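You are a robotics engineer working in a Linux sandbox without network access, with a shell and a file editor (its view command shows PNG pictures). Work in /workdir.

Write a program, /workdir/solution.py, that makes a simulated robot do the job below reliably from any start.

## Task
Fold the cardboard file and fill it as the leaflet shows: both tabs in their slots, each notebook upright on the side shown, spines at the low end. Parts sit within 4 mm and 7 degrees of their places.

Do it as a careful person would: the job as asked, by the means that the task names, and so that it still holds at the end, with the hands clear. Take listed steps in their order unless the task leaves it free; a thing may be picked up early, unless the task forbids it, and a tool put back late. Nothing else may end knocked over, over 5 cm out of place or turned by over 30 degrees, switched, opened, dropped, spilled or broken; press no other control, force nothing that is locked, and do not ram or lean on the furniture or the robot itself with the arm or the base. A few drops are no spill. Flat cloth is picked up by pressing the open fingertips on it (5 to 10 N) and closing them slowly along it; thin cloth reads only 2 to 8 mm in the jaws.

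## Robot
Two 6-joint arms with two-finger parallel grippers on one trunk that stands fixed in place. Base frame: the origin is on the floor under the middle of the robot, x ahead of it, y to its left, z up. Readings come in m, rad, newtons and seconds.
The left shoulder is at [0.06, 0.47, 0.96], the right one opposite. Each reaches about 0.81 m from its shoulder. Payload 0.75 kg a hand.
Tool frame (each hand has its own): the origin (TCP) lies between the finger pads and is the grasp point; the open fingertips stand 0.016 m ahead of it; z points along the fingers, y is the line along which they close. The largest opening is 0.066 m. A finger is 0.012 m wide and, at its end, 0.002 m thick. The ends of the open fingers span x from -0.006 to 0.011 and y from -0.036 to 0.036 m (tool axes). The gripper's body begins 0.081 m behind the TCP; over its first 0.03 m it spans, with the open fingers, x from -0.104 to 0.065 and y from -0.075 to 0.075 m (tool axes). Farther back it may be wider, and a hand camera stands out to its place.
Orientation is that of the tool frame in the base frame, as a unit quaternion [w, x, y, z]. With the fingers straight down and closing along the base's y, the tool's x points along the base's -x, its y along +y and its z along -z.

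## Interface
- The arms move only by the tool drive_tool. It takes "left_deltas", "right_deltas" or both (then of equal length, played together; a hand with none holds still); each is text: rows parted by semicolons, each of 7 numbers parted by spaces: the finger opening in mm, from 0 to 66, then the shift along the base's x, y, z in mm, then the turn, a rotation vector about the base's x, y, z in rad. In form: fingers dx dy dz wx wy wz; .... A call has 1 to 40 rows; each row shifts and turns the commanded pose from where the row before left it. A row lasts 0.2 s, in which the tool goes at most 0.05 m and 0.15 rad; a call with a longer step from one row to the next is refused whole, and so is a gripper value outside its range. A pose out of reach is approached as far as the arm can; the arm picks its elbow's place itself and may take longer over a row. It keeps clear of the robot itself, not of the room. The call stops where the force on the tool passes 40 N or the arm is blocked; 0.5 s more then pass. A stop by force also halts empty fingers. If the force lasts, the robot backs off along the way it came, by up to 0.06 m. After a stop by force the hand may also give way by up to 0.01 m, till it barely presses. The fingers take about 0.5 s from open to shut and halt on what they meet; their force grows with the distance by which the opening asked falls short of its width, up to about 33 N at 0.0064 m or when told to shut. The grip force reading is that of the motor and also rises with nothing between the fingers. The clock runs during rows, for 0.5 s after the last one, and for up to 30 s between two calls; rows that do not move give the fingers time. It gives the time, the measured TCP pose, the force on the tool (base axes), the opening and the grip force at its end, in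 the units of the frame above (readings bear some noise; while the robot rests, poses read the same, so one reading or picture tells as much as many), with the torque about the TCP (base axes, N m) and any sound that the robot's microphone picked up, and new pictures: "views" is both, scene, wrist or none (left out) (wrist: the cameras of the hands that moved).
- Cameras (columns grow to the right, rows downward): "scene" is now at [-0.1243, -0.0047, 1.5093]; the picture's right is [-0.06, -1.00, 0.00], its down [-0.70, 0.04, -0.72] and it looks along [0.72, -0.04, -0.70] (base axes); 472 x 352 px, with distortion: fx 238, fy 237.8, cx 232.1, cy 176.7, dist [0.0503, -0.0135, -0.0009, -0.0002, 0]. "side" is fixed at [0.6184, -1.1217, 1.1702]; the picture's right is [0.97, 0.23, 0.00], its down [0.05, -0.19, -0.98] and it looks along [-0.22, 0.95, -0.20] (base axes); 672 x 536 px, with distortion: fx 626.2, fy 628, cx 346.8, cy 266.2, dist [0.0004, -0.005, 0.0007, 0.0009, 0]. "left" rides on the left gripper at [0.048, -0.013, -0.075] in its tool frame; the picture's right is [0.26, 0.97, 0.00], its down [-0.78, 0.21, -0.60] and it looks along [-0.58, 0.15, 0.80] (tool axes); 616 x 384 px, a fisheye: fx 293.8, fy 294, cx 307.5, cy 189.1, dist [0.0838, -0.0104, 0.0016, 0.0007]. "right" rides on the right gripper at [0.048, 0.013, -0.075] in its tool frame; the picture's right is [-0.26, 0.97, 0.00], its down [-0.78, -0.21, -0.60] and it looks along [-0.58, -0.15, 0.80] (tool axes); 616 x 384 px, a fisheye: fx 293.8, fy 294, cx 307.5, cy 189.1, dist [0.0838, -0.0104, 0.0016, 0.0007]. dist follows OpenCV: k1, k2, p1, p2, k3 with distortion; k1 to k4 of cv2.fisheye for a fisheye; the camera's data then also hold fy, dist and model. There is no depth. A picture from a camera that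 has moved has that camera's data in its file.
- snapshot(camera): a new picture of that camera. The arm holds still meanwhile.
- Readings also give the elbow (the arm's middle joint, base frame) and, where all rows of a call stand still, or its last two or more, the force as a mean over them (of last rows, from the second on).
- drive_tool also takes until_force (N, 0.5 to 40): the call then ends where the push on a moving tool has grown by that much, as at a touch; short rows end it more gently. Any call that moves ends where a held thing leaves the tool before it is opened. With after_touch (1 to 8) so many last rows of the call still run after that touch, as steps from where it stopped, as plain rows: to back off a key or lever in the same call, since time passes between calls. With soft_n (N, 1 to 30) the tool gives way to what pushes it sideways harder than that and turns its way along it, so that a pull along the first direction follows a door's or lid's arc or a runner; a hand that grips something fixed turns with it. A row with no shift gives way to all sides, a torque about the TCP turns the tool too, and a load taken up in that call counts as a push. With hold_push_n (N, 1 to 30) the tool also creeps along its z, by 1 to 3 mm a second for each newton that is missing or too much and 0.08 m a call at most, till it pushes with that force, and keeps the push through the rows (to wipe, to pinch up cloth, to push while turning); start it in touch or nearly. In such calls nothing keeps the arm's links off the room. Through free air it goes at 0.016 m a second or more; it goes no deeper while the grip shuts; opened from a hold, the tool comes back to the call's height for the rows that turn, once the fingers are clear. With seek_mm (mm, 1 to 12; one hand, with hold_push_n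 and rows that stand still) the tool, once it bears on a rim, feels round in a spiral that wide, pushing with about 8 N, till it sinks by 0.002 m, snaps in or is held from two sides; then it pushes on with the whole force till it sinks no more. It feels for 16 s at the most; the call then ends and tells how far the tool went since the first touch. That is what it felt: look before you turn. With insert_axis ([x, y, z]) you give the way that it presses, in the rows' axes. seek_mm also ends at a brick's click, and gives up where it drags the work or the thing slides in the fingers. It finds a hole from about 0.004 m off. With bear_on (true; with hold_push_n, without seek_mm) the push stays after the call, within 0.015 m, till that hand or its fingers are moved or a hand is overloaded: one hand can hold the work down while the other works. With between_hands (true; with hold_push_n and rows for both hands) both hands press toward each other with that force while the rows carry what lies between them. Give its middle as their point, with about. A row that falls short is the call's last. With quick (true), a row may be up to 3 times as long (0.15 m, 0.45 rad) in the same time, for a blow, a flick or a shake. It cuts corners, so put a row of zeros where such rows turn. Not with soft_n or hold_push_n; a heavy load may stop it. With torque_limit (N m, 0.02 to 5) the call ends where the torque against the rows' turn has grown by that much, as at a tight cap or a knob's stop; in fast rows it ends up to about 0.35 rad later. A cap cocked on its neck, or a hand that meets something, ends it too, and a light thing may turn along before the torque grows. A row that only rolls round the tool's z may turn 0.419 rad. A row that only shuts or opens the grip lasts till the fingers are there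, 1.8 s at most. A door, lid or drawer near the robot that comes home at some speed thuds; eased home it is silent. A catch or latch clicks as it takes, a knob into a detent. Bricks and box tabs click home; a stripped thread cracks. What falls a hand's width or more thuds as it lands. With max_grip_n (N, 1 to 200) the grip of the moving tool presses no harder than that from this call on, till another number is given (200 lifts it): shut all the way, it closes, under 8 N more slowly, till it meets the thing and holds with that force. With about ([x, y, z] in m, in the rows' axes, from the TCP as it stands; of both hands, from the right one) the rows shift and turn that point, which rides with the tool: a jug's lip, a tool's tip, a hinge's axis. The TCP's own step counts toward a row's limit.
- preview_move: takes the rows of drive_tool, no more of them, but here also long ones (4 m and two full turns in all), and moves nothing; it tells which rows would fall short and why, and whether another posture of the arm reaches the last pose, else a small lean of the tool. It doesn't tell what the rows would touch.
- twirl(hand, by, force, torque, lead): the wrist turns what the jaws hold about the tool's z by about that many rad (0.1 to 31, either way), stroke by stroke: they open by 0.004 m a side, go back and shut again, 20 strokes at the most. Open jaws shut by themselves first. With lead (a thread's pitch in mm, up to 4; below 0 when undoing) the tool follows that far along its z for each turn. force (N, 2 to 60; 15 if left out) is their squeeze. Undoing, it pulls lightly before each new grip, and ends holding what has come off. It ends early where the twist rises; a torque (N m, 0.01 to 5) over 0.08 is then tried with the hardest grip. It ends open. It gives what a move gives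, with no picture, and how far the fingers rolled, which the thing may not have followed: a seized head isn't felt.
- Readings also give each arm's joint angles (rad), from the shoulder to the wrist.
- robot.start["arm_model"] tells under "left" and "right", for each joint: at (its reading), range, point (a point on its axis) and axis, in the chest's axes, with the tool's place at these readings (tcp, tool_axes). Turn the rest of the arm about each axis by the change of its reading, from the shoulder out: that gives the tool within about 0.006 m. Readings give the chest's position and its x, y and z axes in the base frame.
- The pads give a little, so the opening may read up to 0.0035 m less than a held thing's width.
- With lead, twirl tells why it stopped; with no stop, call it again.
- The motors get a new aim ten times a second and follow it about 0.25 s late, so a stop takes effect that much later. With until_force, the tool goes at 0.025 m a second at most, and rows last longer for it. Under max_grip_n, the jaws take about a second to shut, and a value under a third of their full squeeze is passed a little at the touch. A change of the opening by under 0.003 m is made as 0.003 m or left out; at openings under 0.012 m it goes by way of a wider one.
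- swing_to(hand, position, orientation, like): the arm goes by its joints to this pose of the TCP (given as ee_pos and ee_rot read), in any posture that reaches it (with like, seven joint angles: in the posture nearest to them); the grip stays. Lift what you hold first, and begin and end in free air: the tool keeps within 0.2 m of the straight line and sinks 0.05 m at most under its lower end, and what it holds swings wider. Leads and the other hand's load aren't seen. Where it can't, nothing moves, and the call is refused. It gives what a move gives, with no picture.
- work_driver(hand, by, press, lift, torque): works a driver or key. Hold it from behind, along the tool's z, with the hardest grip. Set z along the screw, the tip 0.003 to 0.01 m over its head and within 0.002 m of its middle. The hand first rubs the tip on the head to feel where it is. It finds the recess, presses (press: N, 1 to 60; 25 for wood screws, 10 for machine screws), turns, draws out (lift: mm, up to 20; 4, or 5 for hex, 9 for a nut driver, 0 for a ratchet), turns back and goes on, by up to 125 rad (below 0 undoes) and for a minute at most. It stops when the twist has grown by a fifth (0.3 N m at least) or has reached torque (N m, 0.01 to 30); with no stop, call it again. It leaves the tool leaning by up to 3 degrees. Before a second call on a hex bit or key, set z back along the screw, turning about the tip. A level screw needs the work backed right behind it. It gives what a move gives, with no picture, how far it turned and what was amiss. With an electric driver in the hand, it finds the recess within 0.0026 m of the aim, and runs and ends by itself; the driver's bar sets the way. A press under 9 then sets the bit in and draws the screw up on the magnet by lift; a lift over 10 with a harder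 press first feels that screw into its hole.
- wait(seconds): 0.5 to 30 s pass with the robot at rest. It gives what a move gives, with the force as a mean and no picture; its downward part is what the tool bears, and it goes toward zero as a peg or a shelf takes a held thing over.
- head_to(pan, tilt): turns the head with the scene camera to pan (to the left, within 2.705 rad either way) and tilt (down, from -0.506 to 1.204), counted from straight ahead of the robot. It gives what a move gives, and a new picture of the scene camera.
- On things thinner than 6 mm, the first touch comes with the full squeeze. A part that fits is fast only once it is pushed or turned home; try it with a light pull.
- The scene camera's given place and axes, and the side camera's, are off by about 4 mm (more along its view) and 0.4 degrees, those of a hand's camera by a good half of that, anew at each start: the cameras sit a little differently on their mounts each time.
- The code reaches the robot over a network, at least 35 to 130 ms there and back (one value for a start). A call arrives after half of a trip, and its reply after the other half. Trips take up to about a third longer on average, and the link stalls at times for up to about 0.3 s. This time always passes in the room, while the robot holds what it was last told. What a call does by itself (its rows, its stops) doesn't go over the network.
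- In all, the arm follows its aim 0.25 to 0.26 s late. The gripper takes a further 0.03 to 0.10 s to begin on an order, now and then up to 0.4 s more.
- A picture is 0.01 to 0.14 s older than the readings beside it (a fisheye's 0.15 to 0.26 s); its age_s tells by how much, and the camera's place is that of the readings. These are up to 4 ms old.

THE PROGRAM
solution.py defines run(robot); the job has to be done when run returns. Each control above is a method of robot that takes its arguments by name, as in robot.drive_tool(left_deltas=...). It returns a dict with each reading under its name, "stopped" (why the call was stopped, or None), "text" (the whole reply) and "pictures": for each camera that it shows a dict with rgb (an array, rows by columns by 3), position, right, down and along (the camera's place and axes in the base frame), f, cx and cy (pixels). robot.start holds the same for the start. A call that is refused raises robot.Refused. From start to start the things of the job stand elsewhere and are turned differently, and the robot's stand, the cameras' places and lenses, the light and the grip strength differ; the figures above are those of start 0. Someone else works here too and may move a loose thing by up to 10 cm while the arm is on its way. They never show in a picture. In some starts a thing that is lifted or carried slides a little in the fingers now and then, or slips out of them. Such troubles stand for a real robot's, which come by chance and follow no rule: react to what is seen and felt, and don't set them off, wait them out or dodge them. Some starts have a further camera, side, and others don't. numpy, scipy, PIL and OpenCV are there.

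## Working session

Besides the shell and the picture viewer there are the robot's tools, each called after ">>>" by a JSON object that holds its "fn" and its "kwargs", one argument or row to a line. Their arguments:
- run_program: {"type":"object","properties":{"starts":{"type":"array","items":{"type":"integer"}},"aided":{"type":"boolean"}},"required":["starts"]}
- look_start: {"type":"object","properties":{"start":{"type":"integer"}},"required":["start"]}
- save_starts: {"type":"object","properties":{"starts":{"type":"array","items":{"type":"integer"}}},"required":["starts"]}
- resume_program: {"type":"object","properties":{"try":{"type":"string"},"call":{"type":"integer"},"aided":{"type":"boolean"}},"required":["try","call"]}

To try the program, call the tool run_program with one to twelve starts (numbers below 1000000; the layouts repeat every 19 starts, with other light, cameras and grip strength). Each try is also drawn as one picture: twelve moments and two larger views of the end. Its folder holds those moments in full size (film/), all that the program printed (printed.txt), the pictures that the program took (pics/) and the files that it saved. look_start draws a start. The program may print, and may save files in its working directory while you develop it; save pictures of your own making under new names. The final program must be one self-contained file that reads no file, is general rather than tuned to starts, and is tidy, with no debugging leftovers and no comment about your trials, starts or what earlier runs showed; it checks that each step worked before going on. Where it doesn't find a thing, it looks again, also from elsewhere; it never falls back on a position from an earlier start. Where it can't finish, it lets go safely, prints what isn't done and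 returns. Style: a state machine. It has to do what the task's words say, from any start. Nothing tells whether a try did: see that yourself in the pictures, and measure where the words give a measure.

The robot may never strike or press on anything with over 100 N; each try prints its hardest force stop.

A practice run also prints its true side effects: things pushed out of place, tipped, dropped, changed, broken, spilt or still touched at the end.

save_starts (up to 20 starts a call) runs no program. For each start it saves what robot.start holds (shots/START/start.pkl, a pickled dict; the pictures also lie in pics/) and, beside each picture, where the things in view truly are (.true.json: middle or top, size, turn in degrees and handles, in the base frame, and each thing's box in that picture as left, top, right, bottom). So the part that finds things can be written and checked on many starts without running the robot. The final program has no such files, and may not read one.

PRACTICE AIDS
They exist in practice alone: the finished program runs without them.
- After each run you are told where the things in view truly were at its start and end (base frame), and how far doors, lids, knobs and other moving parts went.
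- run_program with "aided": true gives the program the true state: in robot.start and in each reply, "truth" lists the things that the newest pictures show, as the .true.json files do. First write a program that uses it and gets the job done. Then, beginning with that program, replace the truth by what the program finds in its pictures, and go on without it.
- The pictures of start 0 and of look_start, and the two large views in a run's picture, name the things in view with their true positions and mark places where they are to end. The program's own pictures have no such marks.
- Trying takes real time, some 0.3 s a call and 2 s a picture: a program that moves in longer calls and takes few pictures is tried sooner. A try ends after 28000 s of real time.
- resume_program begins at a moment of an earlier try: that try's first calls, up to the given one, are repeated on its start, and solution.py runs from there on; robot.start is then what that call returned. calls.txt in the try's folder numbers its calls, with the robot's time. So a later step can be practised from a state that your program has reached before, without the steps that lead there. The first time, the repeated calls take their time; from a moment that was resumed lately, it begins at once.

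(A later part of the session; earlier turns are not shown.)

```bash
cd /workdir; cat src/40_view.py src/50_room.py src/55_arm.py src/57_cal.py
```

```text
# ---------------------------------------------------------------- pictures

OPEN_FINGERS = [np.array([(0, 108), (224, 88), (230, 130), (128, 384), (0, 384)]),
                np.array([(376, 165), (396, 136), (505, 208), (616, 242), (616, 384), (406, 384)])]


def camera_place(picture):
    axes = np.array([picture['right'], picture['down'], picture['along']]).T
    return pose(axes, 1000 * np.array(picture['position']))


def free_of_fingers(side):
    mask = np.ones((384, 616), np.uint8)
    cv2.fillPoly(mask, OPEN_FINGERS, 0)
    return mask if side == 'left' else mask[:, ::-1]


class View:
    """A picture as maps of brightness and of warmth, with the place of its camera."""

    def __init__(self, picture, place, usable=None):
        self.lens, self.place, self.rgb = picture, place, picture['rgb']
        log = np.log(self.rgb.astype(np.float32) + 10)
        self.light = gaussian_filter(log.mean(2), 0.6)
        self.warmth = gaussian_filter(0.7 * log[..., 0] + 0.3 * log[..., 1] - log[..., 2], 0.8)
        self.usable = np.ones(self.light.shape, np.uint8) if usable is None else usable

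    @property
    def eye(self):
        return self.place[:3, 3]

    def moved_to(self, place):
        other = copy(self)
        other.place = place
        return other

    def project(self, points):
        return self.pixels((points - self.eye) @ self.place[:3, :3])

    def pixels(self, q):
        k, ahead = self.lens['dist'], np.maximum(q[..., 2], 1e-3)
        if self.lens['model'] == 'fisheye':
            r = np.maximum(np.hypot(q[..., 0], q[..., 1]), 1e-9)
            t = np.minimum(np.arctan2(r, q[..., 2]), 1.5)
            scale = t * np.polyval([k[3], k[2], k[1], k[0], 1], t * t) / r
            x, y = q[..., 0] * scale, q[..., 1] * scale
        else:
            a, b = np.clip(q[..., 0] / ahead, -2, 2), np.clip(q[..., 1] / ahead, -2, 2)
            r2 = a * a + b * b
            scale = np.polyval([k[4], k[1], k[0], 1], np.minimum(r2, 3))
            x = a * scale + 2 * k[2] * a * b + k[3] * (r2 + 2 * a * a)
            y = b * scale + k[2] * (r2 + 2 * b * b) + 2 * k[3] * a * b
        return np.stack([self.lens['f'] * x + self.lens['cx'], self.lens['fy'] * y + self.lens['cy']], -1)

    def shows(self, pixels):
        return self.read(self.usable, pixels, 0) > 0

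    @staticmethod
    def read(image, pixels, order=1):
        return map_coordinates(image, [pixels[..., 1], pixels[..., 0]], order=order)

    def pixel_size(self, points):
        return np.linalg.norm(points - self.eye, axis=-1) / self.lens['f']

    def profiles(self, edge, offsets):
        """The pixels on lines across the edge, at offsets of about so many pixels."""
        middle = self.project(edge.points)
        step = self.project(edge.points + edge.across * self.pixel_size(edge.points)[:, None]) - middle
        return middle[:, None] + offsets[:, None] * step[:, None]

    def contrast(self, image, edge, frames, width):
        """For each frame that may carry an outline, how much higher the image is inside it than outside."""
        inside, outside = (self.project(carry(frames, edge.points + k * width * edge.across)) for k in (-1, 1))
        drop = np.clip(self.read(image, inside) - self.read(image, outside), -0.3, 0.3)
        return (drop * self.shows(inside) * self.shows(outside)).sum(-1)

    def find_edges(self, image, edge, reach):
        """How many pixels farther out the image has each edge point, and which of them it has."""
        offsets = np.arange(-reach - 1, reach + 1.01, 0.25)
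        pixels = self.profiles(edge, offsets)
        line = self.read(image, pixels)
        drop = line[:, :-8] - line[:, 8:]
        drop = np.where(edge.outer[:, None], drop, abs(drop))
        best = drop.argmax(1)
        found = self.shows(pixels).all(1) & (drop.max(1) > 0.06) & (best > 0) & (best < drop.shape[1] - 1)
        return offsets[4:-4][best], found

    def camera_slopes(self, edge):
        """How many pixels each edge point seems to move for a twist of the camera."""
        axes = self.place[:3, :3]
        return -np.hstack([edge.across @ axes, turning(edge, axes.T, self.eye)]) / self.pixel_size(edge.points)[:, None]


def robust_step(slopes, misses, spread, scale, away=0):
    """The change that best explains the misses, of figures that are so far away from what was expected."""
    step = np.zeros(len(spread))
    for _ in range(6):
        weighted = slopes.T / (1 + ((misses - slopes @ step) / scale) ** 2)
        step = np.linalg.solve(weighted @ slopes + np.diag(spread ** -2.0), weighted @ misses - away / spread ** 2)
    return step

# ------------------------------------------------------------ room to move

TIP = shift(3.2, 0, 16)
FLIP = pose(rotation(np.pi * Z))
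PLATFORM = (shift(-100, 0, 700), np.array([275, 620, 130]))
# Balls round the gripper's body, its neck and its open fingers, from the fingertips: x, y, z and radius.
BODY = np.array([(-3, -55, -111, 26), (-3, 55, -111, 26), (-3, 0, -111, 26), (-83, 0, -116, 30), (45, 0, -94, 22),
                 (-3, 0, -156, 40), (-3, 0, -216, 45)], float)
GRIPPER = np.vstack([BODY, (0, 0, -61, 20)])
OPEN_HAND = np.vstack([GRIPPER, [(0, s * y, z, r) for s in (-1, 1) for y, z, r in ((35, -6, 8), (44, -45, 18))]])


class Room:
    """What stands round the file, and where the table is bare."""

    CORNER, CELL = np.array([100, -600]), 10

    def __init__(self):
        self.things = {'platform': PLATFORM}
        self.bare = np.ones((90, 140), bool)
        self.books = {}
        self.file_states = []

    def put(self, book, frame):
        self.books[book.name], self.things[book.name] = frame, standing(frame, book.size)

    def without(self, *names):
        other = copy(self)
        other.things = {name: box for name, box in self.things.items() if name not in names}
        return other

    def clearance(self, points):
        return np.min([box_distance(points, *box) for box in self.things.values()], 0)

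    def distance(self, points):
        """As clearance, but also from the table and from the file in any state that it may be in."""
        cards = [card_distance(state, points).min(-1) for state in self.file_states]
        return np.min([self.clearance(points), points[..., 2] - TABLE, *cards], 0)

    def holds(self, shape, spots, gap=14):
        """Whether the points of a shape fit at these spots: on bare table, and clear of everything."""
        points = carry(on_table(spots), shape)
        cells = np.round((points[:, shape[:, 2] < 30, :2] - self.CORNER) / self.CELL).astype(int)
        cells = np.clip(cells, 0, np.array(self.bare.shape) - 1)
        return self.bare[cells[..., 0], cells[..., 1]].all(1) & (self.clearance(points).min(1) > gap)


class Reach:
    """An arm's kinematics with the errors of this robot: of its stand, its joints and its camera's mount."""

    SPREAD = np.array([10, 10, 5, 0.0055, 0.0055, 0.02] + [0.003] * 3 + [0.04] * 3 + [2.6] * 3 + [0.0026] * 3)

    def __init__(self, side, errors=np.zeros(18)):
        self.side, self.errors, self.offsets = side, errors, errors[6:12]
        self.stand = shift(*SHOULDER[side]) @ twist(errors[:6]) @ shift(*-SHOULDER[side])

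    def tip(self, joints):
        return self.stand @ forward(self.side, joints + self.offsets) @ TIP

    def joints(self, tips):
        return solve(self.side, inverse(self.stand) @ tips @ inverse(TIP)) - self.offsets

    def gaps(self, tips, room):
        """How near the gripper and the forearm come to things and to the shoulder, and how near to the table."""
        balls = carry(tips, GRIPPER[:, :3])
        floor = (balls[..., 2] - TABLE - GRIPPER[:, 3]).min(-1)
        shoulder = np.linalg.norm(balls[..., :2] - SHOULDER[self.side][:2], axis=-1) - 90
        shoulder += np.maximum(balls[..., 2] - 1000, 0)
        return (np.minimum(room.clearance(balls), shoulder) - GRIPPER[:, 3]).min(-1), floor

    def link_gaps(self, tips, points):
        """How near some points (..., k, 3) come to the middle lines of the arm's links."""
        wrist = carry(tips @ inverse(TIP), (0, 0, -HAND)) - SHOULDER[self.side]
        reach = np.hypot(wrist[..., :1], wrist[..., 1:2])
        lean = bend(reach, wrist[..., 2:])[0] + KINK
        elbow = UPPER_ARM * np.concatenate([np.sin(lean) * wrist[..., :2] / reach, np.cos(lean)], -1)
        links = [a + t * (b - a) for a, b in ((0, elbow), (elbow, wrist)) for t in np.linspace(0, 1, 7)]
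        return np.min([np.linalg.norm(points - SHOULDER[self.side] - at[..., None, :], axis=-1).min(-1) for at in links], 0)

    def margins(self, paths, room, straightest=0.25):
        """How easily paths (n, poses, 4, 4) are followed, by flip and wrist posture; in rad, 20 mm count 0.3."""
        out = []
        for tips in (paths, paths @ FLIP):
            q = self.joints(tips)
            margin = np.minimum(0.1 + np.minimum(q - LOWEST, HIGHEST - q).min(-1), abs(q[..., 4] + self.offsets[4]))
            margin = np.minimum(margin, q[..., 2] - KINK - straightest).min(-1)
            margin[abs(np.diff(q, axis=-2)).max((-1, -2), initial=0) > 1] = -1
            fair = margin.max(0) > 0
            things, floor = self.gaps(tips[fair], room)
            margin[:, fair] = np.minimum(margin[:, fair], np.minimum(0.015 * things, 0.1 + 0.03 * floor).min(-1))
            out.append(margin)
        return np.array(out)


# ------------------------------------------------------------------ an arm

WIDE, FULL = 66, 200
# The joints are soft and stick. What each falls short of its aim, in rad:
SAG = np.array([0, 2.9, 2, 10, 8, 0]) * 1e-3        # per N m of the arm's weight
GIVE = np.array([2.3, 2.9, 2, 10, 8, 0]) * 1e-3     # per N m of a push
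STICK = np.array([3, 8, 9.5, 5, 6.5, 4.5]) * 1e-3   # against the way it turns
BIND = np.array([0, 1.2, 0, 0, 0, 0]) * 1e-3        # the same, per N m


def raised(side, joints, height=1200):
    """The same posture with the wrist high above everything."""
    wrist = chain(side, joints)[2][3] - SHOULDER[side]
    high = joints.copy()
    high[1:3] = bend(np.clip(np.hypot(*wrist[:2]), 250, 450), max(height - SHOULDER[side][2], min(wrist[2], 370)))
    pitch = joints[4] + np.cos(joints[3]) * (joints - high)[1:3].sum()
    high[4] = np.clip(pitch, LOWEST[4] + 0.15, HIGHEST[4] - 0.15)
    return high


class Arm:
    """Takes the fingertips to poses in the base frame, aiming ahead by what the joints fall short."""

    def __init__(self, robot, side, room):
        self.robot, self.side, self.room = robot, side, room
        self.reach, self.reply = Reach(side), robot.start
        picture = robot.start['pictures'][side]
        self.mount = inverse(self.read_pose()) @ camera_place(picture)
        self.lens = View(picture, self.mount, free_of_fingers(side))
        self.opening, self.push = WIDE, np.zeros(3)
        self.settle()

    def read(self, name):
        return self.reply[f'{self.side}_{name}']

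    def read_pose(self):
        return pose(Rotation.from_quat(np.roll(self.read('ee_rot'), -1)).as_matrix(), 1000 * np.array(self.read('ee_pos')))

    @property
    def joints(self):
        q = np.delete(self.read('joint angles'), 2)
        slopes, miss = jacobian(self.side, q), (self.read_pose() - forward(self.side, q))[:3, 3]
        return q + np.linalg.solve(slopes.T @ slopes + 2e4 * np.eye(6), slopes.T @ miss)

    @property
    def tip(self):
        return self.reach.tip(self.joints)

    @property
    def width(self):
        return 1000 * self.read('opening')

    def camera(self, joints, errors=None):
        reach = self.reach if errors is None else Reach(self.side, errors)
        return reach.tip(joints) @ inverse(TIP) @ self.mount @ twist(reach.errors[12:])

    def settle(self):
        self.goal, self.way = self.joints, np.zeros(6)
        self.aim = forward(self.side, self.lead())

    def lead(self):
        weight = weight_torque(self.side, self.goal)
        push = jacobian(self.side, self.goal).T @ self.push / 1000
        pushed = 0.6 * np.clip(push / 3, -1, 1)
        way = pushed + (1 - abs(pushed)) * self.way
        return self.goal - SAG * weight + GIVE * push + way * (STICK + BIND * abs(weight + push))

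    def row(self, tip, opening):
        both = self.reach.joints(tip)
        joints = both[abs(both - self.goal).sum(1).argmin()]
        self.way = np.clip(self.way + (joints - self.goal) / 0.0015, -1, 1)
        self.goal, self.opening = joints, min(opening, WIDE)
        led = forward(self.side, self.lead())
        way, turn = led[:3, 3] - self.aim[:3, 3], turn_between(self.aim, led)
        part = 1 / max(1, np.linalg.norm(way) / 49, np.linalg.norm(turn) / 0.148)
        self.aim = pose(rotation(part * turn) @ self.aim[:3, :3], self.aim[:3, 3] + part * way)
        return '%.1f %.3f %.3f %.3f %.6f %.6f %.6f' % (self.opening, *part * way, *part * turn)

    def drive(self, rows, **options):
        self.reply = self.robot.drive_tool(**{f'{self.side}_deltas': '; '.join(rows)}, **options)
        if self.reply['stopped']:
            self.settle()
        return not self.reply['stopped']

    def move(self, *tips, opening=None, step=20, angle=0.1, **options):
        """Go through these poses; false if something is in the way."""
        plan, start = [], self.reach.tip(self.goal)
        for tip, width in zip(tips, np.broadcast_to(self.opening if opening is None else opening, len(tips))):
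            plan += [(between, width) for between in fill_in(start, [tip], step, angle)]
            start = tip
        while plan:
            if self.drive([self.row(*part) for part in plan[:40]], **options):
                plan = plan[40:]
            elif 'left the tool' in self.reply['text']:
                row = re.search(r'stopped in row (\d+)', self.reply['text'])
                plan = plan[int(row[1]) if row else 40:]
            else:
                return False
        return True

    def grip(self, opening, force=None, **options):
        self.opening = min(opening, WIDE)
        self.drive([f'{self.opening:.1f} 0 0 0 0 0 0'], **options, **({'max_grip_n': force} if force else {}))

    def press(self, newtons):
        """Lean on what is under the fingertips."""
        tip, before = self.reach.tip(self.goal), self.way
        torque = jacobian(self.side, self.goal).T @ (-newtons * Z) / 1000
        after = np.where(abs(GIVE * torque) > 0.001, np.sign(torque), before)
        rows = []
        for t in (0.25, 0.5, 0.75, 1):
            self.push, self.way = -t * newtons * Z, before + t * (after - before)
            rows.append(self.row(tip, self.opening))
        self.drive(rows)

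    def loosen(self):
        self.push = np.zeros(3)
        self.move(shift(z=5) @ self.reach.tip(self.goal), opening=self.width + 8)

    def pause(self, seconds):
        self.reply = self.robot.wait(seconds=seconds)

    def swing(self, joints, halvings=3):
        start = self.joints
        self.goal, self.way = joints, np.clip((joints - start) / 0.01, -1, 1)
        led = np.clip(self.lead(), LOWEST, HIGHEST)
        self.aim = forward(self.side, led)
        try:
            self.reply = self.robot.swing_to(
                hand=self.side, position=(self.aim[:3, 3] / 1000).tolist(), like=np.insert(led, 2, 0).tolist(),
                orientation=np.roll(Rotation.from_matrix(self.aim[:3, :3]).as_quat(), 1).tolist())
        except self.robot.Refused as refusal:
            self.settle()
            if not halvings:
                raise Trouble(f'the {self.side} arm may not swing there: {refusal}') from refusal
            self.swing((start + joints) / 2, halvings - 1)
            self.swing(joints, halvings - 1)
        if self.reply['stopped']:
            self.settle()
            raise Trouble(f'the {self.side} arm was stopped on its way')

    def slack(self, stops):
        """By how much the hand keeps farther from everything than it should, swinging on through these joint angles."""
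        way = np.vstack([np.linspace(a, b, 16) for a, b in zip([self.goal, *stops], stops)])
        balls = carry(np.array([self.reach.tip(joints) for joints in way]), OPEN_HAND[:, :3])
        gaps = (self.room.distance(balls) - OPEN_HAND[:, 3]).min(1)
        near_ends = [gaps[i] - 3 + 0.15 * np.linalg.norm(balls - balls[i], axis=-1).max(1) for i in (0, -1)]
        return (gaps - np.minimum(np.minimum(*near_ends), 55)).min()

    def travel(self, joints):
        """Go to these joint angles by the shortest way that is clear."""
        rise, descend = raised(self.side, self.goal), raised(self.side, joints)
        both = self.reach.joints(shift(z=90) @ self.reach.tip(joints))
        over = np.clip(both[abs(both - joints).sum(1).argmin()], LOWEST + 0.05, HIGHEST - 0.05)
        routes = [[*leave, *arrive, joints] for leave in ([], [rise]) for arrive in ([], [over], [descend], [descend, over])]
        for stop in max(routes, key=lambda stops: min(self.slack(stops), 0) - 0.5 * len(stops)):
            self.swing(stop)

    def park(self):
        lean, elbow = bend(300, 340)
        for stop in (raised(self.side, self.goal, 1300), np.array([0, lean, elbow, 0, np.pi - 0.4 - lean - elbow, 0])):
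            if abs(stop - self.goal).max() > 0.05:
                self.swing(stop)

    def look(self):
        """A picture of the hand's camera; the fingers must be wide open."""
        self.grip(WIDE, views='wrist')
        return View(self.reply['pictures'][self.side], self.camera(self.joints), self.lens.usable)

# ------------------------------------------- choosing views, and calibration

# The outline of an open finger as the hand's camera sees it, in the tool frame.
FINGER = np.array([(11.32, 45.51, -4), (8.36, 33.11, 16), (-1.85, 33.03, 16), (-10.19, 35.26, -8)])


def viewpoints(arm, room, things, distances, chance, count):
    """Joint angles from which the hand's camera looks down on some points, the hand well clear of them."""
    n = 6000
    axes = (rotation(chance.uniform(-0.9, 0.9, (n, 3)) * (1, 1, 0)) @ rotation(np.pi * Y)
            @ rotation(chance.uniform(-np.pi, np.pi, (n, 1)) * Z))
    rays = axes @ arm.mount[:3, :3] @ unit((0, -0.2, 1))
    tips = pose(axes, things.mean(0) - rays * chance.uniform(*distances, (n, 1)) - axes @ arm.mount[:3, 3]) @ TIP
    tips = tips[(rays[:, 2] < -0.72) & (arm.reach.gaps(tips, room)[1] > 90)]
    balls = carry(tips, np.vstack([GRIPPER[:, :3], np.zeros(3)]))
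    tips = tips[np.linalg.norm(balls[:, :, None] - things, axis=-1).min((1, 2)) > 90]
    margins = arm.reach.margins(tips[:, None], room)[0]
    joints = arm.reach.joints(tips)[margins.argmax(0), np.arange(len(tips))]
    joints = joints[margins.max(0) > 0.3][:count]
    if not len(joints):
        raise Trouble(f'the {arm.side} hand finds no place to look from')
    return joints


def most_telling(candidates, slopes, count, start, effort=1.5):
    """A short tour of the candidates whose measurements together tell most; slopes are per usual error."""
    told = np.array([each_one.T @ each_one for each_one in map(slopes, candidates)])
    known, chosen, tour = np.eye(told.shape[-1]), [], [start]
    for _ in range(min(count, len(candidates))):
        far = abs(candidates[:, None] - [start, *candidates[chosen]]).max(-1).min(1)
        gain = np.linalg.slogdet(known + told)[1] - effort * far
        gain[chosen] = -np.inf
        chosen.append(gain.argmax())
        known = known + told[chosen[-1]]
    while chosen:
        tour.append(candidates[chosen.pop(abs(candidates[chosen] - tour[-1]).max(1).argmin())])
    return tour[1:]


def finger_outline(eye):
    points, across = [], []
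    for corners in (FINGER, FINGER * (1, -1, 1)):
        for a, b in zip(corners, corners[1:]):
            out = unit(np.cross(b - a, a - eye))
            points.extend(a + np.linspace(0.15, 0.85, 8)[:, None] * (b - a))
            across.extend([out * np.sign(out @ (a - corners.mean(0)))] * 8)
    return Contour(np.array(points), np.array(across), None, np.ones(len(points), bool))


def place_camera(view, image, outline, guesses, width, spread):
    """Correct a view's place by a known outline. Gives that measurement's weights, or None if it failed."""
    edge = outline(view.eye)
    sparse = Contour(edge.points[::3], edge.across[::3], None, None) if len(edge.points) > 100 else edge
    view.place = inverse(guesses[view.contrast(gaussian_filter(image, 1.3), sparse, guesses, width).argmax()]) @ view.place
    for reach in (10, 6, 4, 3, 3):
        edge = outline(view.eye)
        misses, found = view.find_edges(image, edge, reach)
        slopes = view.camera_slopes(edge)[found]
        view.place = view.place @ twist(robust_step(slopes, misses[found], spread, max(0.5, reach / 6)))
    good = abs(misses[found]) < 1
    if good.sum() < max(20, 0.6 * view.shows(view.project(edge.points)).sum()):
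        return None
    doubt = np.linalg.inv(slopes[good].T @ slopes[good] / 3 + 1e-9 * np.eye(6)) + np.diag([0.3] * 3 + [0.001] * 3) ** 2
    return np.linalg.cholesky(np.linalg.inv(doubt)).T


def error_slopes(place_with, errors):
    """How a camera twists for the usual amount of each of the arm's errors."""
    back_here = inverse(place_with(errors))
    return 100 * np.array([untwist(back_here @ place_with(errors + step)) for step in np.diag(Reach.SPREAD / 100)]).T


def fit_errors(sights):
    """The arm's errors from sights (place as a function of them, place seen, weights), and each sight's misfit."""
    usual = np.zeros(len(Reach.SPREAD))
    for _ in range(4):
        errors = usual * Reach.SPREAD
        slopes = np.vstack([weights @ error_slopes(place_with, errors) for place_with, _, weights in sights])
        misses = np.array([weights @ untwist(inverse(place_with(errors)) @ seen) for place_with, seen, weights in sights])
        usual += np.linalg.solve(slopes.T @ slopes + np.eye(len(usual)), slopes.T @ misses.ravel() - usual)
    return usual * Reach.SPREAD, np.linalg.norm(misses, axis=1)


def calibrate(arm, room, state, chance, count, distances):
    """Find an arm's errors by looking at the flat blank from many sides, and at its own fingers."""
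    def slopes(joints):
        view = arm.lens.moved_to(arm.camera(joints))
        edge = contour(state, view.eye)
        shown = view.shows(view.project(edge.points))
        per_error = error_slopes(partial(arm.camera, joints), arm.reach.errors)
        return view.camera_slopes(edge)[shown] @ per_error * max(0, shown.mean() - 0.35)

    steps, middle = grid(np.arange(-45, 46, 5), np.arange(-45, 46, 5), np.arange(-7.5, 8, 1.5)), on_table(state[:3])
    guesses = on_table(state[:3] + steps) @ inverse(middle)
    candidates = viewpoints(arm, room, carry(middle, shape_of(state)), distances, chance, 150)
    sights, lights = [], []
    for joints in most_telling(candidates, slopes, count, arm.goal, effort=0):
        arm.travel(joints)
        view = arm.look()
        lights.append(view.light)
        weights = place_camera(view, view.light + 1.5 * view.warmth, partial(contour, state), guesses, 5,
                               np.array([10] * 3 + [0.03] * 3))
        if weights is not None:
            sights.append((partial(arm.camera, arm.joints), view.place, weights))
    own = View(arm.lens.lens, arm.mount)
    weights = place_camera(own, -np.mean(lights, 0), finger_outline, pose(origin=grid(*[np.arange(-8, 9)] * 3)), 1,
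                           np.array([3] * 3 + [0.001] * 3))
    if weights is not None:
        sights.append((lambda errors: arm.mount @ twist(errors[12:]), own.place, weights))
    while len(sights) >= max(5, count - 2):
        errors, misfits = fit_errors(sights)
        if misfits.max() < 5:
            arm.reach = Reach(arm.side, errors)
            return
        del sights[misfits.argmax()]
    raise Trouble(f'the views of the {arm.side} hand do not agree')
```

```bash
cd /workdir; cat src/60_moves.py
```

```text
# ------------------------------------------------------------ folding moves
# A move is a script of fingertip poses in the file's frame: z along the fingers, y as they close.


class Script(list):
    """Actions of an arm that move one panel of the file, with all that hangs on it."""

    def __init__(self, state, panel):
        super().__init__()
        self.state, self.panel = state, panel
        self.carried = (HERE,)  # the frames that the whole file passes through
        self.aloft = None       # poses of the hand, and where parts of the file then stand high
        self.approach = None    # how many actions bring the hand to the card

    def go(self, *poses, opening=None, step=20, angle=0.1):
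        self.append(('move', poses, dict(opening=opening, step=step, angle=angle)))
        return self

    def engage(self):
        self.approach = self.approach or len(self)
        return self

    def do(self, action, *args):
        self.engage().append((action, args, {}))
        return self

    def path(self, actions=None):
        poses = [p for action, args, _ in self[:actions] if action == 'move' for p in args]
        return np.array(poses[:1] + fill_in(poses[0], poses[1:], 45, 0.25))

    def card_gaps(self, path, panels):
        """How near the gripper's body comes to some panels, for both ways round."""
        balls = carry(shift(z=TABLE) @ np.array([path, path @ FLIP]), BODY[:, :3])
        gaps = card_distance(np.r_[0, 0, 0, self.state[3:]], balls) - BODY[:, 3:]
        return gaps[..., panels].min((1, 2, 3), initial=np.inf)

    def margins(self, arm, spots):
        """How easily an arm plays this with the file at some spots: by flip, wrist posture and spot."""
        path, approach = self.path(), self.path(self.approach)
        still = [self.panel not in ('floor', *lineage(name)) for name in PANELS]
        gaps = np.minimum(self.card_gaps(approach, slice(None)), self.card_gaps(path, still))
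        files = on_table(spots)[:, None]
        margins = np.minimum(arm.reach.margins(files @ path, arm.room), 0.13 + 0.015 * gaps[:, None, None])
        if self.aloft:
            fair = margins.max((0, 1)) > 0
            gaps = arm.reach.link_gaps(files[fair] @ self.aloft[0], carry(files[fair], self.aloft[1])).min(1)
            margins[..., fair] = np.minimum(margins[..., fair], 0.008 * (gaps - 70))
        return margins


def hand(tip, along, closing):
    z = unit(along)
    y = unit(closing - z * (z @ closing))
    return pose(np.array([np.cross(y, z), y, z]).T, tip)


def back(tip, distance):
    return tip @ shift(z=-distance)


def up(tip, distance):
    return shift(z=distance) @ tip


def face_hold(point, heading):
    """The fingers lie on both faces of the flat card and point along a heading."""
    return hand((*point, CARD / 2), (*cs(heading), 0), Z)


def at_angle(state, name, hold):
    """Where a hold on a panel is, as a function of that panel's crease."""
    return lambda angle: panel_frame(name, altered(state, {name: angle})) @ hold


def sweep(where, start, end, n=5):
    return [where(angle) for angle in np.linspace(start, end, n)]


def hook_ear(state, s, press=20, grip=12):
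    """One fingertip holds the side down while the other lifts the low ear by its edge."""
    crease = np.array([-EAR_X, 58 * s, 0])
    anchor, ear = crease + (30, 0, CARD), EAR_TIP - EAR_X

    def jaws(angle, gap=0):
        edge = crease + (ear + gap) * np.array([-cs(angle)[0], 0, cs(angle)[1]])
        closing = unit(edge - anchor)
        return hand((anchor + edge) / 2, closing * closing[2] - Z, closing)

    script = Script(state, ('ear', s, LOW)).go(up(jaws(0), 70), opening=64).go(up(jaws(0, 6), 12)).go(jaws(0, 6), step=4)
    script.do('press', press).do('grip', 0, grip).go(*sweep(jaws, 0, 65)[1:], angle=0.05)
    return script.do('pause', 1).do('loosen').go(up(jaws(65), 70))


def scoop(state, name, edge, heading, slope, depth, nip):
    """Slide one finger under a panel's edge and shut on it while raising it to the hand's slope."""
    rest = state[SLOT[name]]
    slope = max(slope, rest)
    tip = at_angle(state, name, face_hold(edge, heading))(slope)
    along, normal = tip[:3, 2], tip[:3, 1]
    inward = unit(np.cross(panel_frame(name, state)[:3, :3] @ PANELS[name].axis, Z))
    inward *= np.sign(inward @ along)

    def rim(angle):
        return at_angle(state, name, shift(*edge))(angle)[:3, 3]

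    def under(angle, opening):
        return pose(tip[:3, :3], rim(angle) + deep * along + opening / 2 * normal)

    deep = np.clip((rim(rest)[2] - 1.5 - 2 * normal[2]) / -along[2], 2, depth)
    angles = np.linspace(rest, slope, 5)
    wedge = deep * np.tan(np.radians(slope - angles)) + CARD
    wide = np.clip(wedge[0] + 13, 24, 64)
    before = shift(*-(18 + deep * (along @ inward)) * inward) @ under(rest, wide)
    closing = np.linspace(wide, wedge[0], 4)[1:]
    script = Script(state, name).go(up(before, 60), opening=wide).go(before).go(under(rest, wide), step=8)
    script.go(*[under(rest, w) for w in closing], opening=closing, step=50).do('grip', 0, nip)
    script.go(*map(under, angles[1:], wedge[1:]), step=50).do('grip', 0, FULL)
    return script, face_hold(edge + deep * cs(heading), heading), slope


def let_go(script, tip, opening, distance):
    return script.do('grip', opening).go(back(tip, distance), up(back(tip, distance), 35))


def fold_ear(state, s, e, slope, skew):
    name, edge = ('ear', s, e), np.array([e * EAR_TIP, s * (105 if e == TALL else 62)])
    heading = 180 + skew * s if e == TALL else -skew * s
    script, hold, slope = scoop(state, name, edge, heading, slope, 20, 12)
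    at = at_angle(state, name, hold)
    most, rest = (112, 62) if e == TALL else (136, 79)
    script.go(*sweep(at, slope, most, 8)).do('pause', 0.5).go(*sweep(at, most, rest))
    return let_go(script, at(rest), 20, 45)


def start_side(state, s, skew, roll):
    """Roll a flat side up by its low ear, so that a finger fits under it afterwards."""
    side, ear = ('side', s), ('ear', s, LOW)
    hold = face_hold((-101, 56 * s), -skew * s)

    def at(ear_angle, side_angle):
        return panel_frame(ear, altered(state, {ear: ear_angle, side: side_angle})) @ hold

    rest = at(state[SLOT[ear]], state[SLOT[side]])
    script = Script(state, side).go(back(rest, 70), opening=36).go(back(rest, 30)).go(rest, step=8).do('grip', 0, FULL)
    script.go(at(62, state[SLOT[side]] + 3), at(50, 12), at(38, 25), at(38, roll), angle=0.07)
    script.do('pause', 0.5).go(at(38, 0.6 * roll), at(55, 0.38 * roll), at(76, 0.35 * roll))
    return let_go(script, at(76, 0.35 * roll), 30, 50)


def fold_side(state, s, x, skew, slope):
    name = 'side', s
    script, hold, slope = scoop(state, name, np.array([x, s * side_top(x)]), (skew - 90) * s, slope, 36, 22)
    at = at_angle(state, name, hold)
    script.go(*sweep(at, slope, 102, 6)).do('pause', 0.5).go(*sweep(at, 102, 54))
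    return let_go(script, at(54), 24, 60)


def take_side(state, s, x, skew, panel='floor', depth=25):
    """Grip a raised side by its faces."""
    at = at_angle(state, ('side', s), face_hold((x, s * (side_top(x) - depth)), (skew - 90) * s))
    rest = at(state[SLOT['side', s]])
    return Script(state, panel).go(back(rest, depth + 47), opening=36).go(rest, step=12).do('grip', 0, FULL), at, rest


def fold_outer_wall(state, e, s, x, skew, slide):
    """Stand the file on its end: the table folds the strip that lies on it."""
    script, _, rest = take_side(state, s, x, skew * e)
    t = np.linspace(0, 1, 7)
    lift, angle = (15, 96) if e == TALL else (9, 103)
    way = np.outer(t, -e * slide * X) + np.outer(np.minimum(2 * t, (2 + t) / 3), lift * Z)
    script.carried = pose(origin=way) @ hinge((e * WALL_X[e][0], 0, 0), e * Y, angle * t)
    tipped = script.carried @ rest
    strip = [along_strip(-e, strip_angles(state, -e), d) for d in np.linspace(-40, WALL_X[-e][3] - WALL_X[-e][2], 4)]
    script.aloft = tipped, carry(script.carried, [(-e * x, 0, z) for x, z in strip])
    script.go(*tipped).do('pause', 1).go(*tipped[::-1])
    return script.do('grip', 36).go(back(rest, 72))


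def strip_angles(state, e):
    return state[[SLOT[part, e] for part in ('outer', 'top', 'inner')]]


def along_strip(e, angles, distance):
    """How far out and how high a point of the inner wall is."""
    x = WALL_X[e]
    lengths = (x[1] - x[0], x[2] - x[1], distance)
    return np.array([x[0], CARD / 2]) + cs(np.cumsum(angles)) @ lengths


def over_end(e, point, pitch, across=True):
    """A hand in the middle plane; at a pitch of 90 it points down, at less it points inward."""
    along = np.array([-e * cs(pitch)[0], 0, -cs(pitch)[1]])
    return hand((e * point[0], 0, point[1]), along, Y if across else np.cross(Y, along))


def curl_wall(state, e, pitch, lean):
    """Pinch the inner wall by its edges and stand the strip up; then pull it down into the file, bending its top."""
    rest, bent = strip_angles(state, e), np.array([80 if e == TALL else 89, 16, 15])
    bent[1:] += rest[1:].astype(int)
    pitch += max(rest.sum(), 42)
    turn = min(bent.sum() - rest.sum(), 135 - pitch)

    def at(angles, pitch):
        return over_end(e, along_strip(e, angles, 50 if e == TALL else 39) - 7 * cs(pitch), pitch)

    def curled(total):
        t = min(1, (total - bent.sum()) / 50)
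        outer = bent[0] + t * (10 if e == TALL else 4)
        return at((outer, total - outer - bent[2], bent[2]), pitch + turn + t * (lean - pitch - turn))

    script = Script(state, ('outer', e)).go(back(at(rest, pitch), 95 if e == TALL else 60), opening=66)
    script.go(at(rest, pitch), step=10).do('grip', 0, 22)
    script.go(*[at(rest + t * (bent - rest), pitch + t * turn) for t in (0.25, 0.5, 0.75, 1)])
    script.do('grip', 0, 13).go(*sweep(curled, bent.sum() + 15, 238, 8), step=8).do('pause', 0.5).do('grip', 66)
    return script.go(*sweep(curled, 215, 160, 3), up(back(curled(160), 50 if e == TALL else 30), 30))


def straddle(state, e, opening, pitch):
    """Put the open fingers over the curled strip and stand it up; also gives the upright hand's poses."""
    rest, drag, k = strip_angles(state, e), 15, (opening - 6) / 37

    def at(outer, pitch, deep, gap, drag=0):
        top = along_strip(e, (outer, 0, 0), WALL_X[e][1] - WALL_X[e][2]) - (drag, 0)
        return over_end(e, top + (CARD / 2 + gap - opening / 2) * cs(pitch - 90) - deep * cs(pitch), pitch, False)

    def upright(height, opening, inward=0, lean=0):
        return over_end(e, (WALL_X[e][0] + CARD / 2 - drag - inward - opening / 2, height), 90 + lean, False)

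    touch = (opening - 6) * np.tan(np.radians(rest.sum() - 90 - pitch))
    deep = max(touch + 8, 15 * k)
    script = Script(state, ('outer', e)).go(at(rest[0], pitch, min(touch, 0) - 45, 7), opening=opening)
    script.go(at(rest[0], pitch, touch - 8, 7), step=12).engage().go(at(rest[0], pitch, deep, 7), step=6)
    script.go(*[at(rest[0] + t * (92 - rest[0]), pitch + t * (90 - pitch), deep + t * (25 * k - deep),
                   7 - 7 * min(1, 3 * t), drag * t) for t in np.linspace(0, 1, 7)[1:]], step=10)
    return script, upright


def latch_wall(state, e, pitch):
    """Close the fingers on the doubled wall step by step, so that the tab finds its slot."""
    wide, height = (60, 42) if e == TALL else (42, 4)
    script, upright = straddle(state, e, wide, pitch)
    script.go(upright(height, wide, 5), step=6)
    for opening in (50, 41, 33, 26, 22, 19, 16, 13, 10):
        if opening < wide - 5:
            script.go(upright(height, opening, 5), opening=opening, step=50)
    return script.do('grip', 0, FULL).do('grip', 40).go(upright(height + 4, 40, -9), upright(2 * height + 80, 40, -9))


def stand_side(state, s, x, skew):
    """Bring a side upright, so that its ears slide into the doubled end walls."""
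    script, at, _ = take_side(state, s, x, skew, ('side', s), 42)
    script.do('press', 9).go(*sweep(at, state[SLOT['side', s]], 98), step=8).do('pause', 0.5).go(at(90))
    return script.do('press', 0).do('grip', 24).go(back(at(90), 85))


def curled_over(state, e):
    return strip_angles(state, e)[1:].sum() > 66


def latched(state, e):
    outer, top, inner = strip_angles(state, e)
    return outer > 74 and outer + top + inner > 250


def ways_to_slide(state, carried):
    """Scripts that slide the file through some frames: by a flat strip's edges, by a side or by the low wall."""
    goal, scripts = carried[-1], []

    def add(script, tip, opening, retreat):
        script.carried = carried
        script.go(*carried @ up(tip, 3), goal @ tip, step=18, angle=0.08).do('grip', opening).go(back(goal @ tip, retreat))
        scripts.append(script)

    for pitch in (90, 110, 70):
        for e, x in ((LOW, 188), (TALL, 245), (TALL, 315)):
            if abs(strip_angles(state, e)).max() < 6:
                tip = over_end(e, (x, 0.5), pitch)
                script = Script(state, 'floor').go(up(tip, 60), opening=WIDE).go(up(tip, 12)).go(tip, step=4)
                add(script.do('press', 4).do('grip', 0, 22).do('press', 0), tip, WIDE, 60)
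    for s in (FIRST, SECOND):
        for x, skew in ((30, 0), (40, 35), (20, -35)) if state[SLOT['side', s]] > 33 else ():
            script, _, tip = take_side(state, s, x, skew)
            add(script, tip, 30, 72)
    if latched(state, LOW):
        tip = hand((3.4 - WALL_X[LOW][0] - 40 * cs(state[SLOT['outer', LOW]])[0], 0, 30), -Z, X)
        add(Script(state, 'floor').go(up(tip, 100), opening=40).go(tip, step=12).do('grip', 0, FULL), tip, 40, 100)
    return scripts


Fold = namedtuple('Fold', 'name done moves result')


def above(name, angle):
    return lambda state: state[SLOT[name]] > angle


def moves(make, *choices):
    return lambda state: [make(state, *choice) for choice in choices]


def plan_folds():
    """The folds in their order: how to tell that one is done, the ways to do it, and what it leaves."""
    folds = []
    for s, word in ((FIRST, 'first'), (SECOND, 'second')):
        side, low, tall = ('side', s), ('ear', s, LOW), ('ear', s, TALL)
        folds += [
            Fold(f'lift the {word} low ear', above(low, 19), moves(hook_ear, (s,)), {low: 28}),
            Fold(f'crease the {word} low ear', above(low, 52),
                 moves(fold_ear, *[(s, LOW, *way) for way in ((48, 0), (52, 15), (52, -15))]), {low: 75}),
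            Fold(f'lift the {word} side', above(side, 11),
                 moves(start_side, *[(s, skew, roll) for roll in (58, 46) for skew in (25, 10, 40)]), {side: 22}),
            Fold(f'crease the {word} tall ear', above(tall, 45),
                 moves(fold_ear, *[(s, TALL, slope, skew) for slope in (45, 55) for skew in (20, 0, -20, 40)]),
                 {tall: 58})]
    for s, word in ((FIRST, 'first'), (SECOND, 'second')):
        ways = [(s, x, skew, slope) for slope in (55, 65) for x, skew in ((45, 20), (70, 0), (45, 40), (70, -20))]
        folds.append(Fold(f'fold the {word} side', above(('side', s), 35), moves(fold_side, *ways), {('side', s): 50}))
    for e, word, holds in ((TALL, 'tall', ((40, 45), (20, 35), (66, 55), (40, 55))), (LOW, 'low', ((0, 20), (-20, 10), (40, 30)))):
        ways = [(e, s, *hold, slide) for slide in (0, 110, 220) for hold in holds for s in (FIRST, SECOND)]
        folds.append(Fold(f'raise the {word} wall', above(('outer', e), 28), moves(fold_outer_wall, *ways),
                          {('outer', e): 45}))
    for e, word in ((LOW, 'low'), (TALL, 'tall')):
        outer, top, inner = ('outer', e), ('top', e), ('inner', e)
        folds += [
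            Fold(f'curl the {word} wall', partial(curled_over, e=e),
                 moves(curl_wall, (e, 3, 118), (e, 10, 118), (e, 3, 105)), {outer: 49, top: 82}),
            Fold(f'latch the {word} wall', partial(latched, e=e), moves(latch_wall, (e, 55), (e, 65)),
                 {outer: 85, top: 86, inner: 94})]
    for s, word in ((FIRST, 'first'), (SECOND, 'second')):
        ways = [(s, x, skew) for x in (30, 60) for skew in (0, 25, -25, 45, -45)]
        folds.append(Fold(f'stand the {word} side', above(('side', s), 85), moves(stand_side, *ways), {('side', s): 90}))
    return folds


FOLDS = plan_folds()
```

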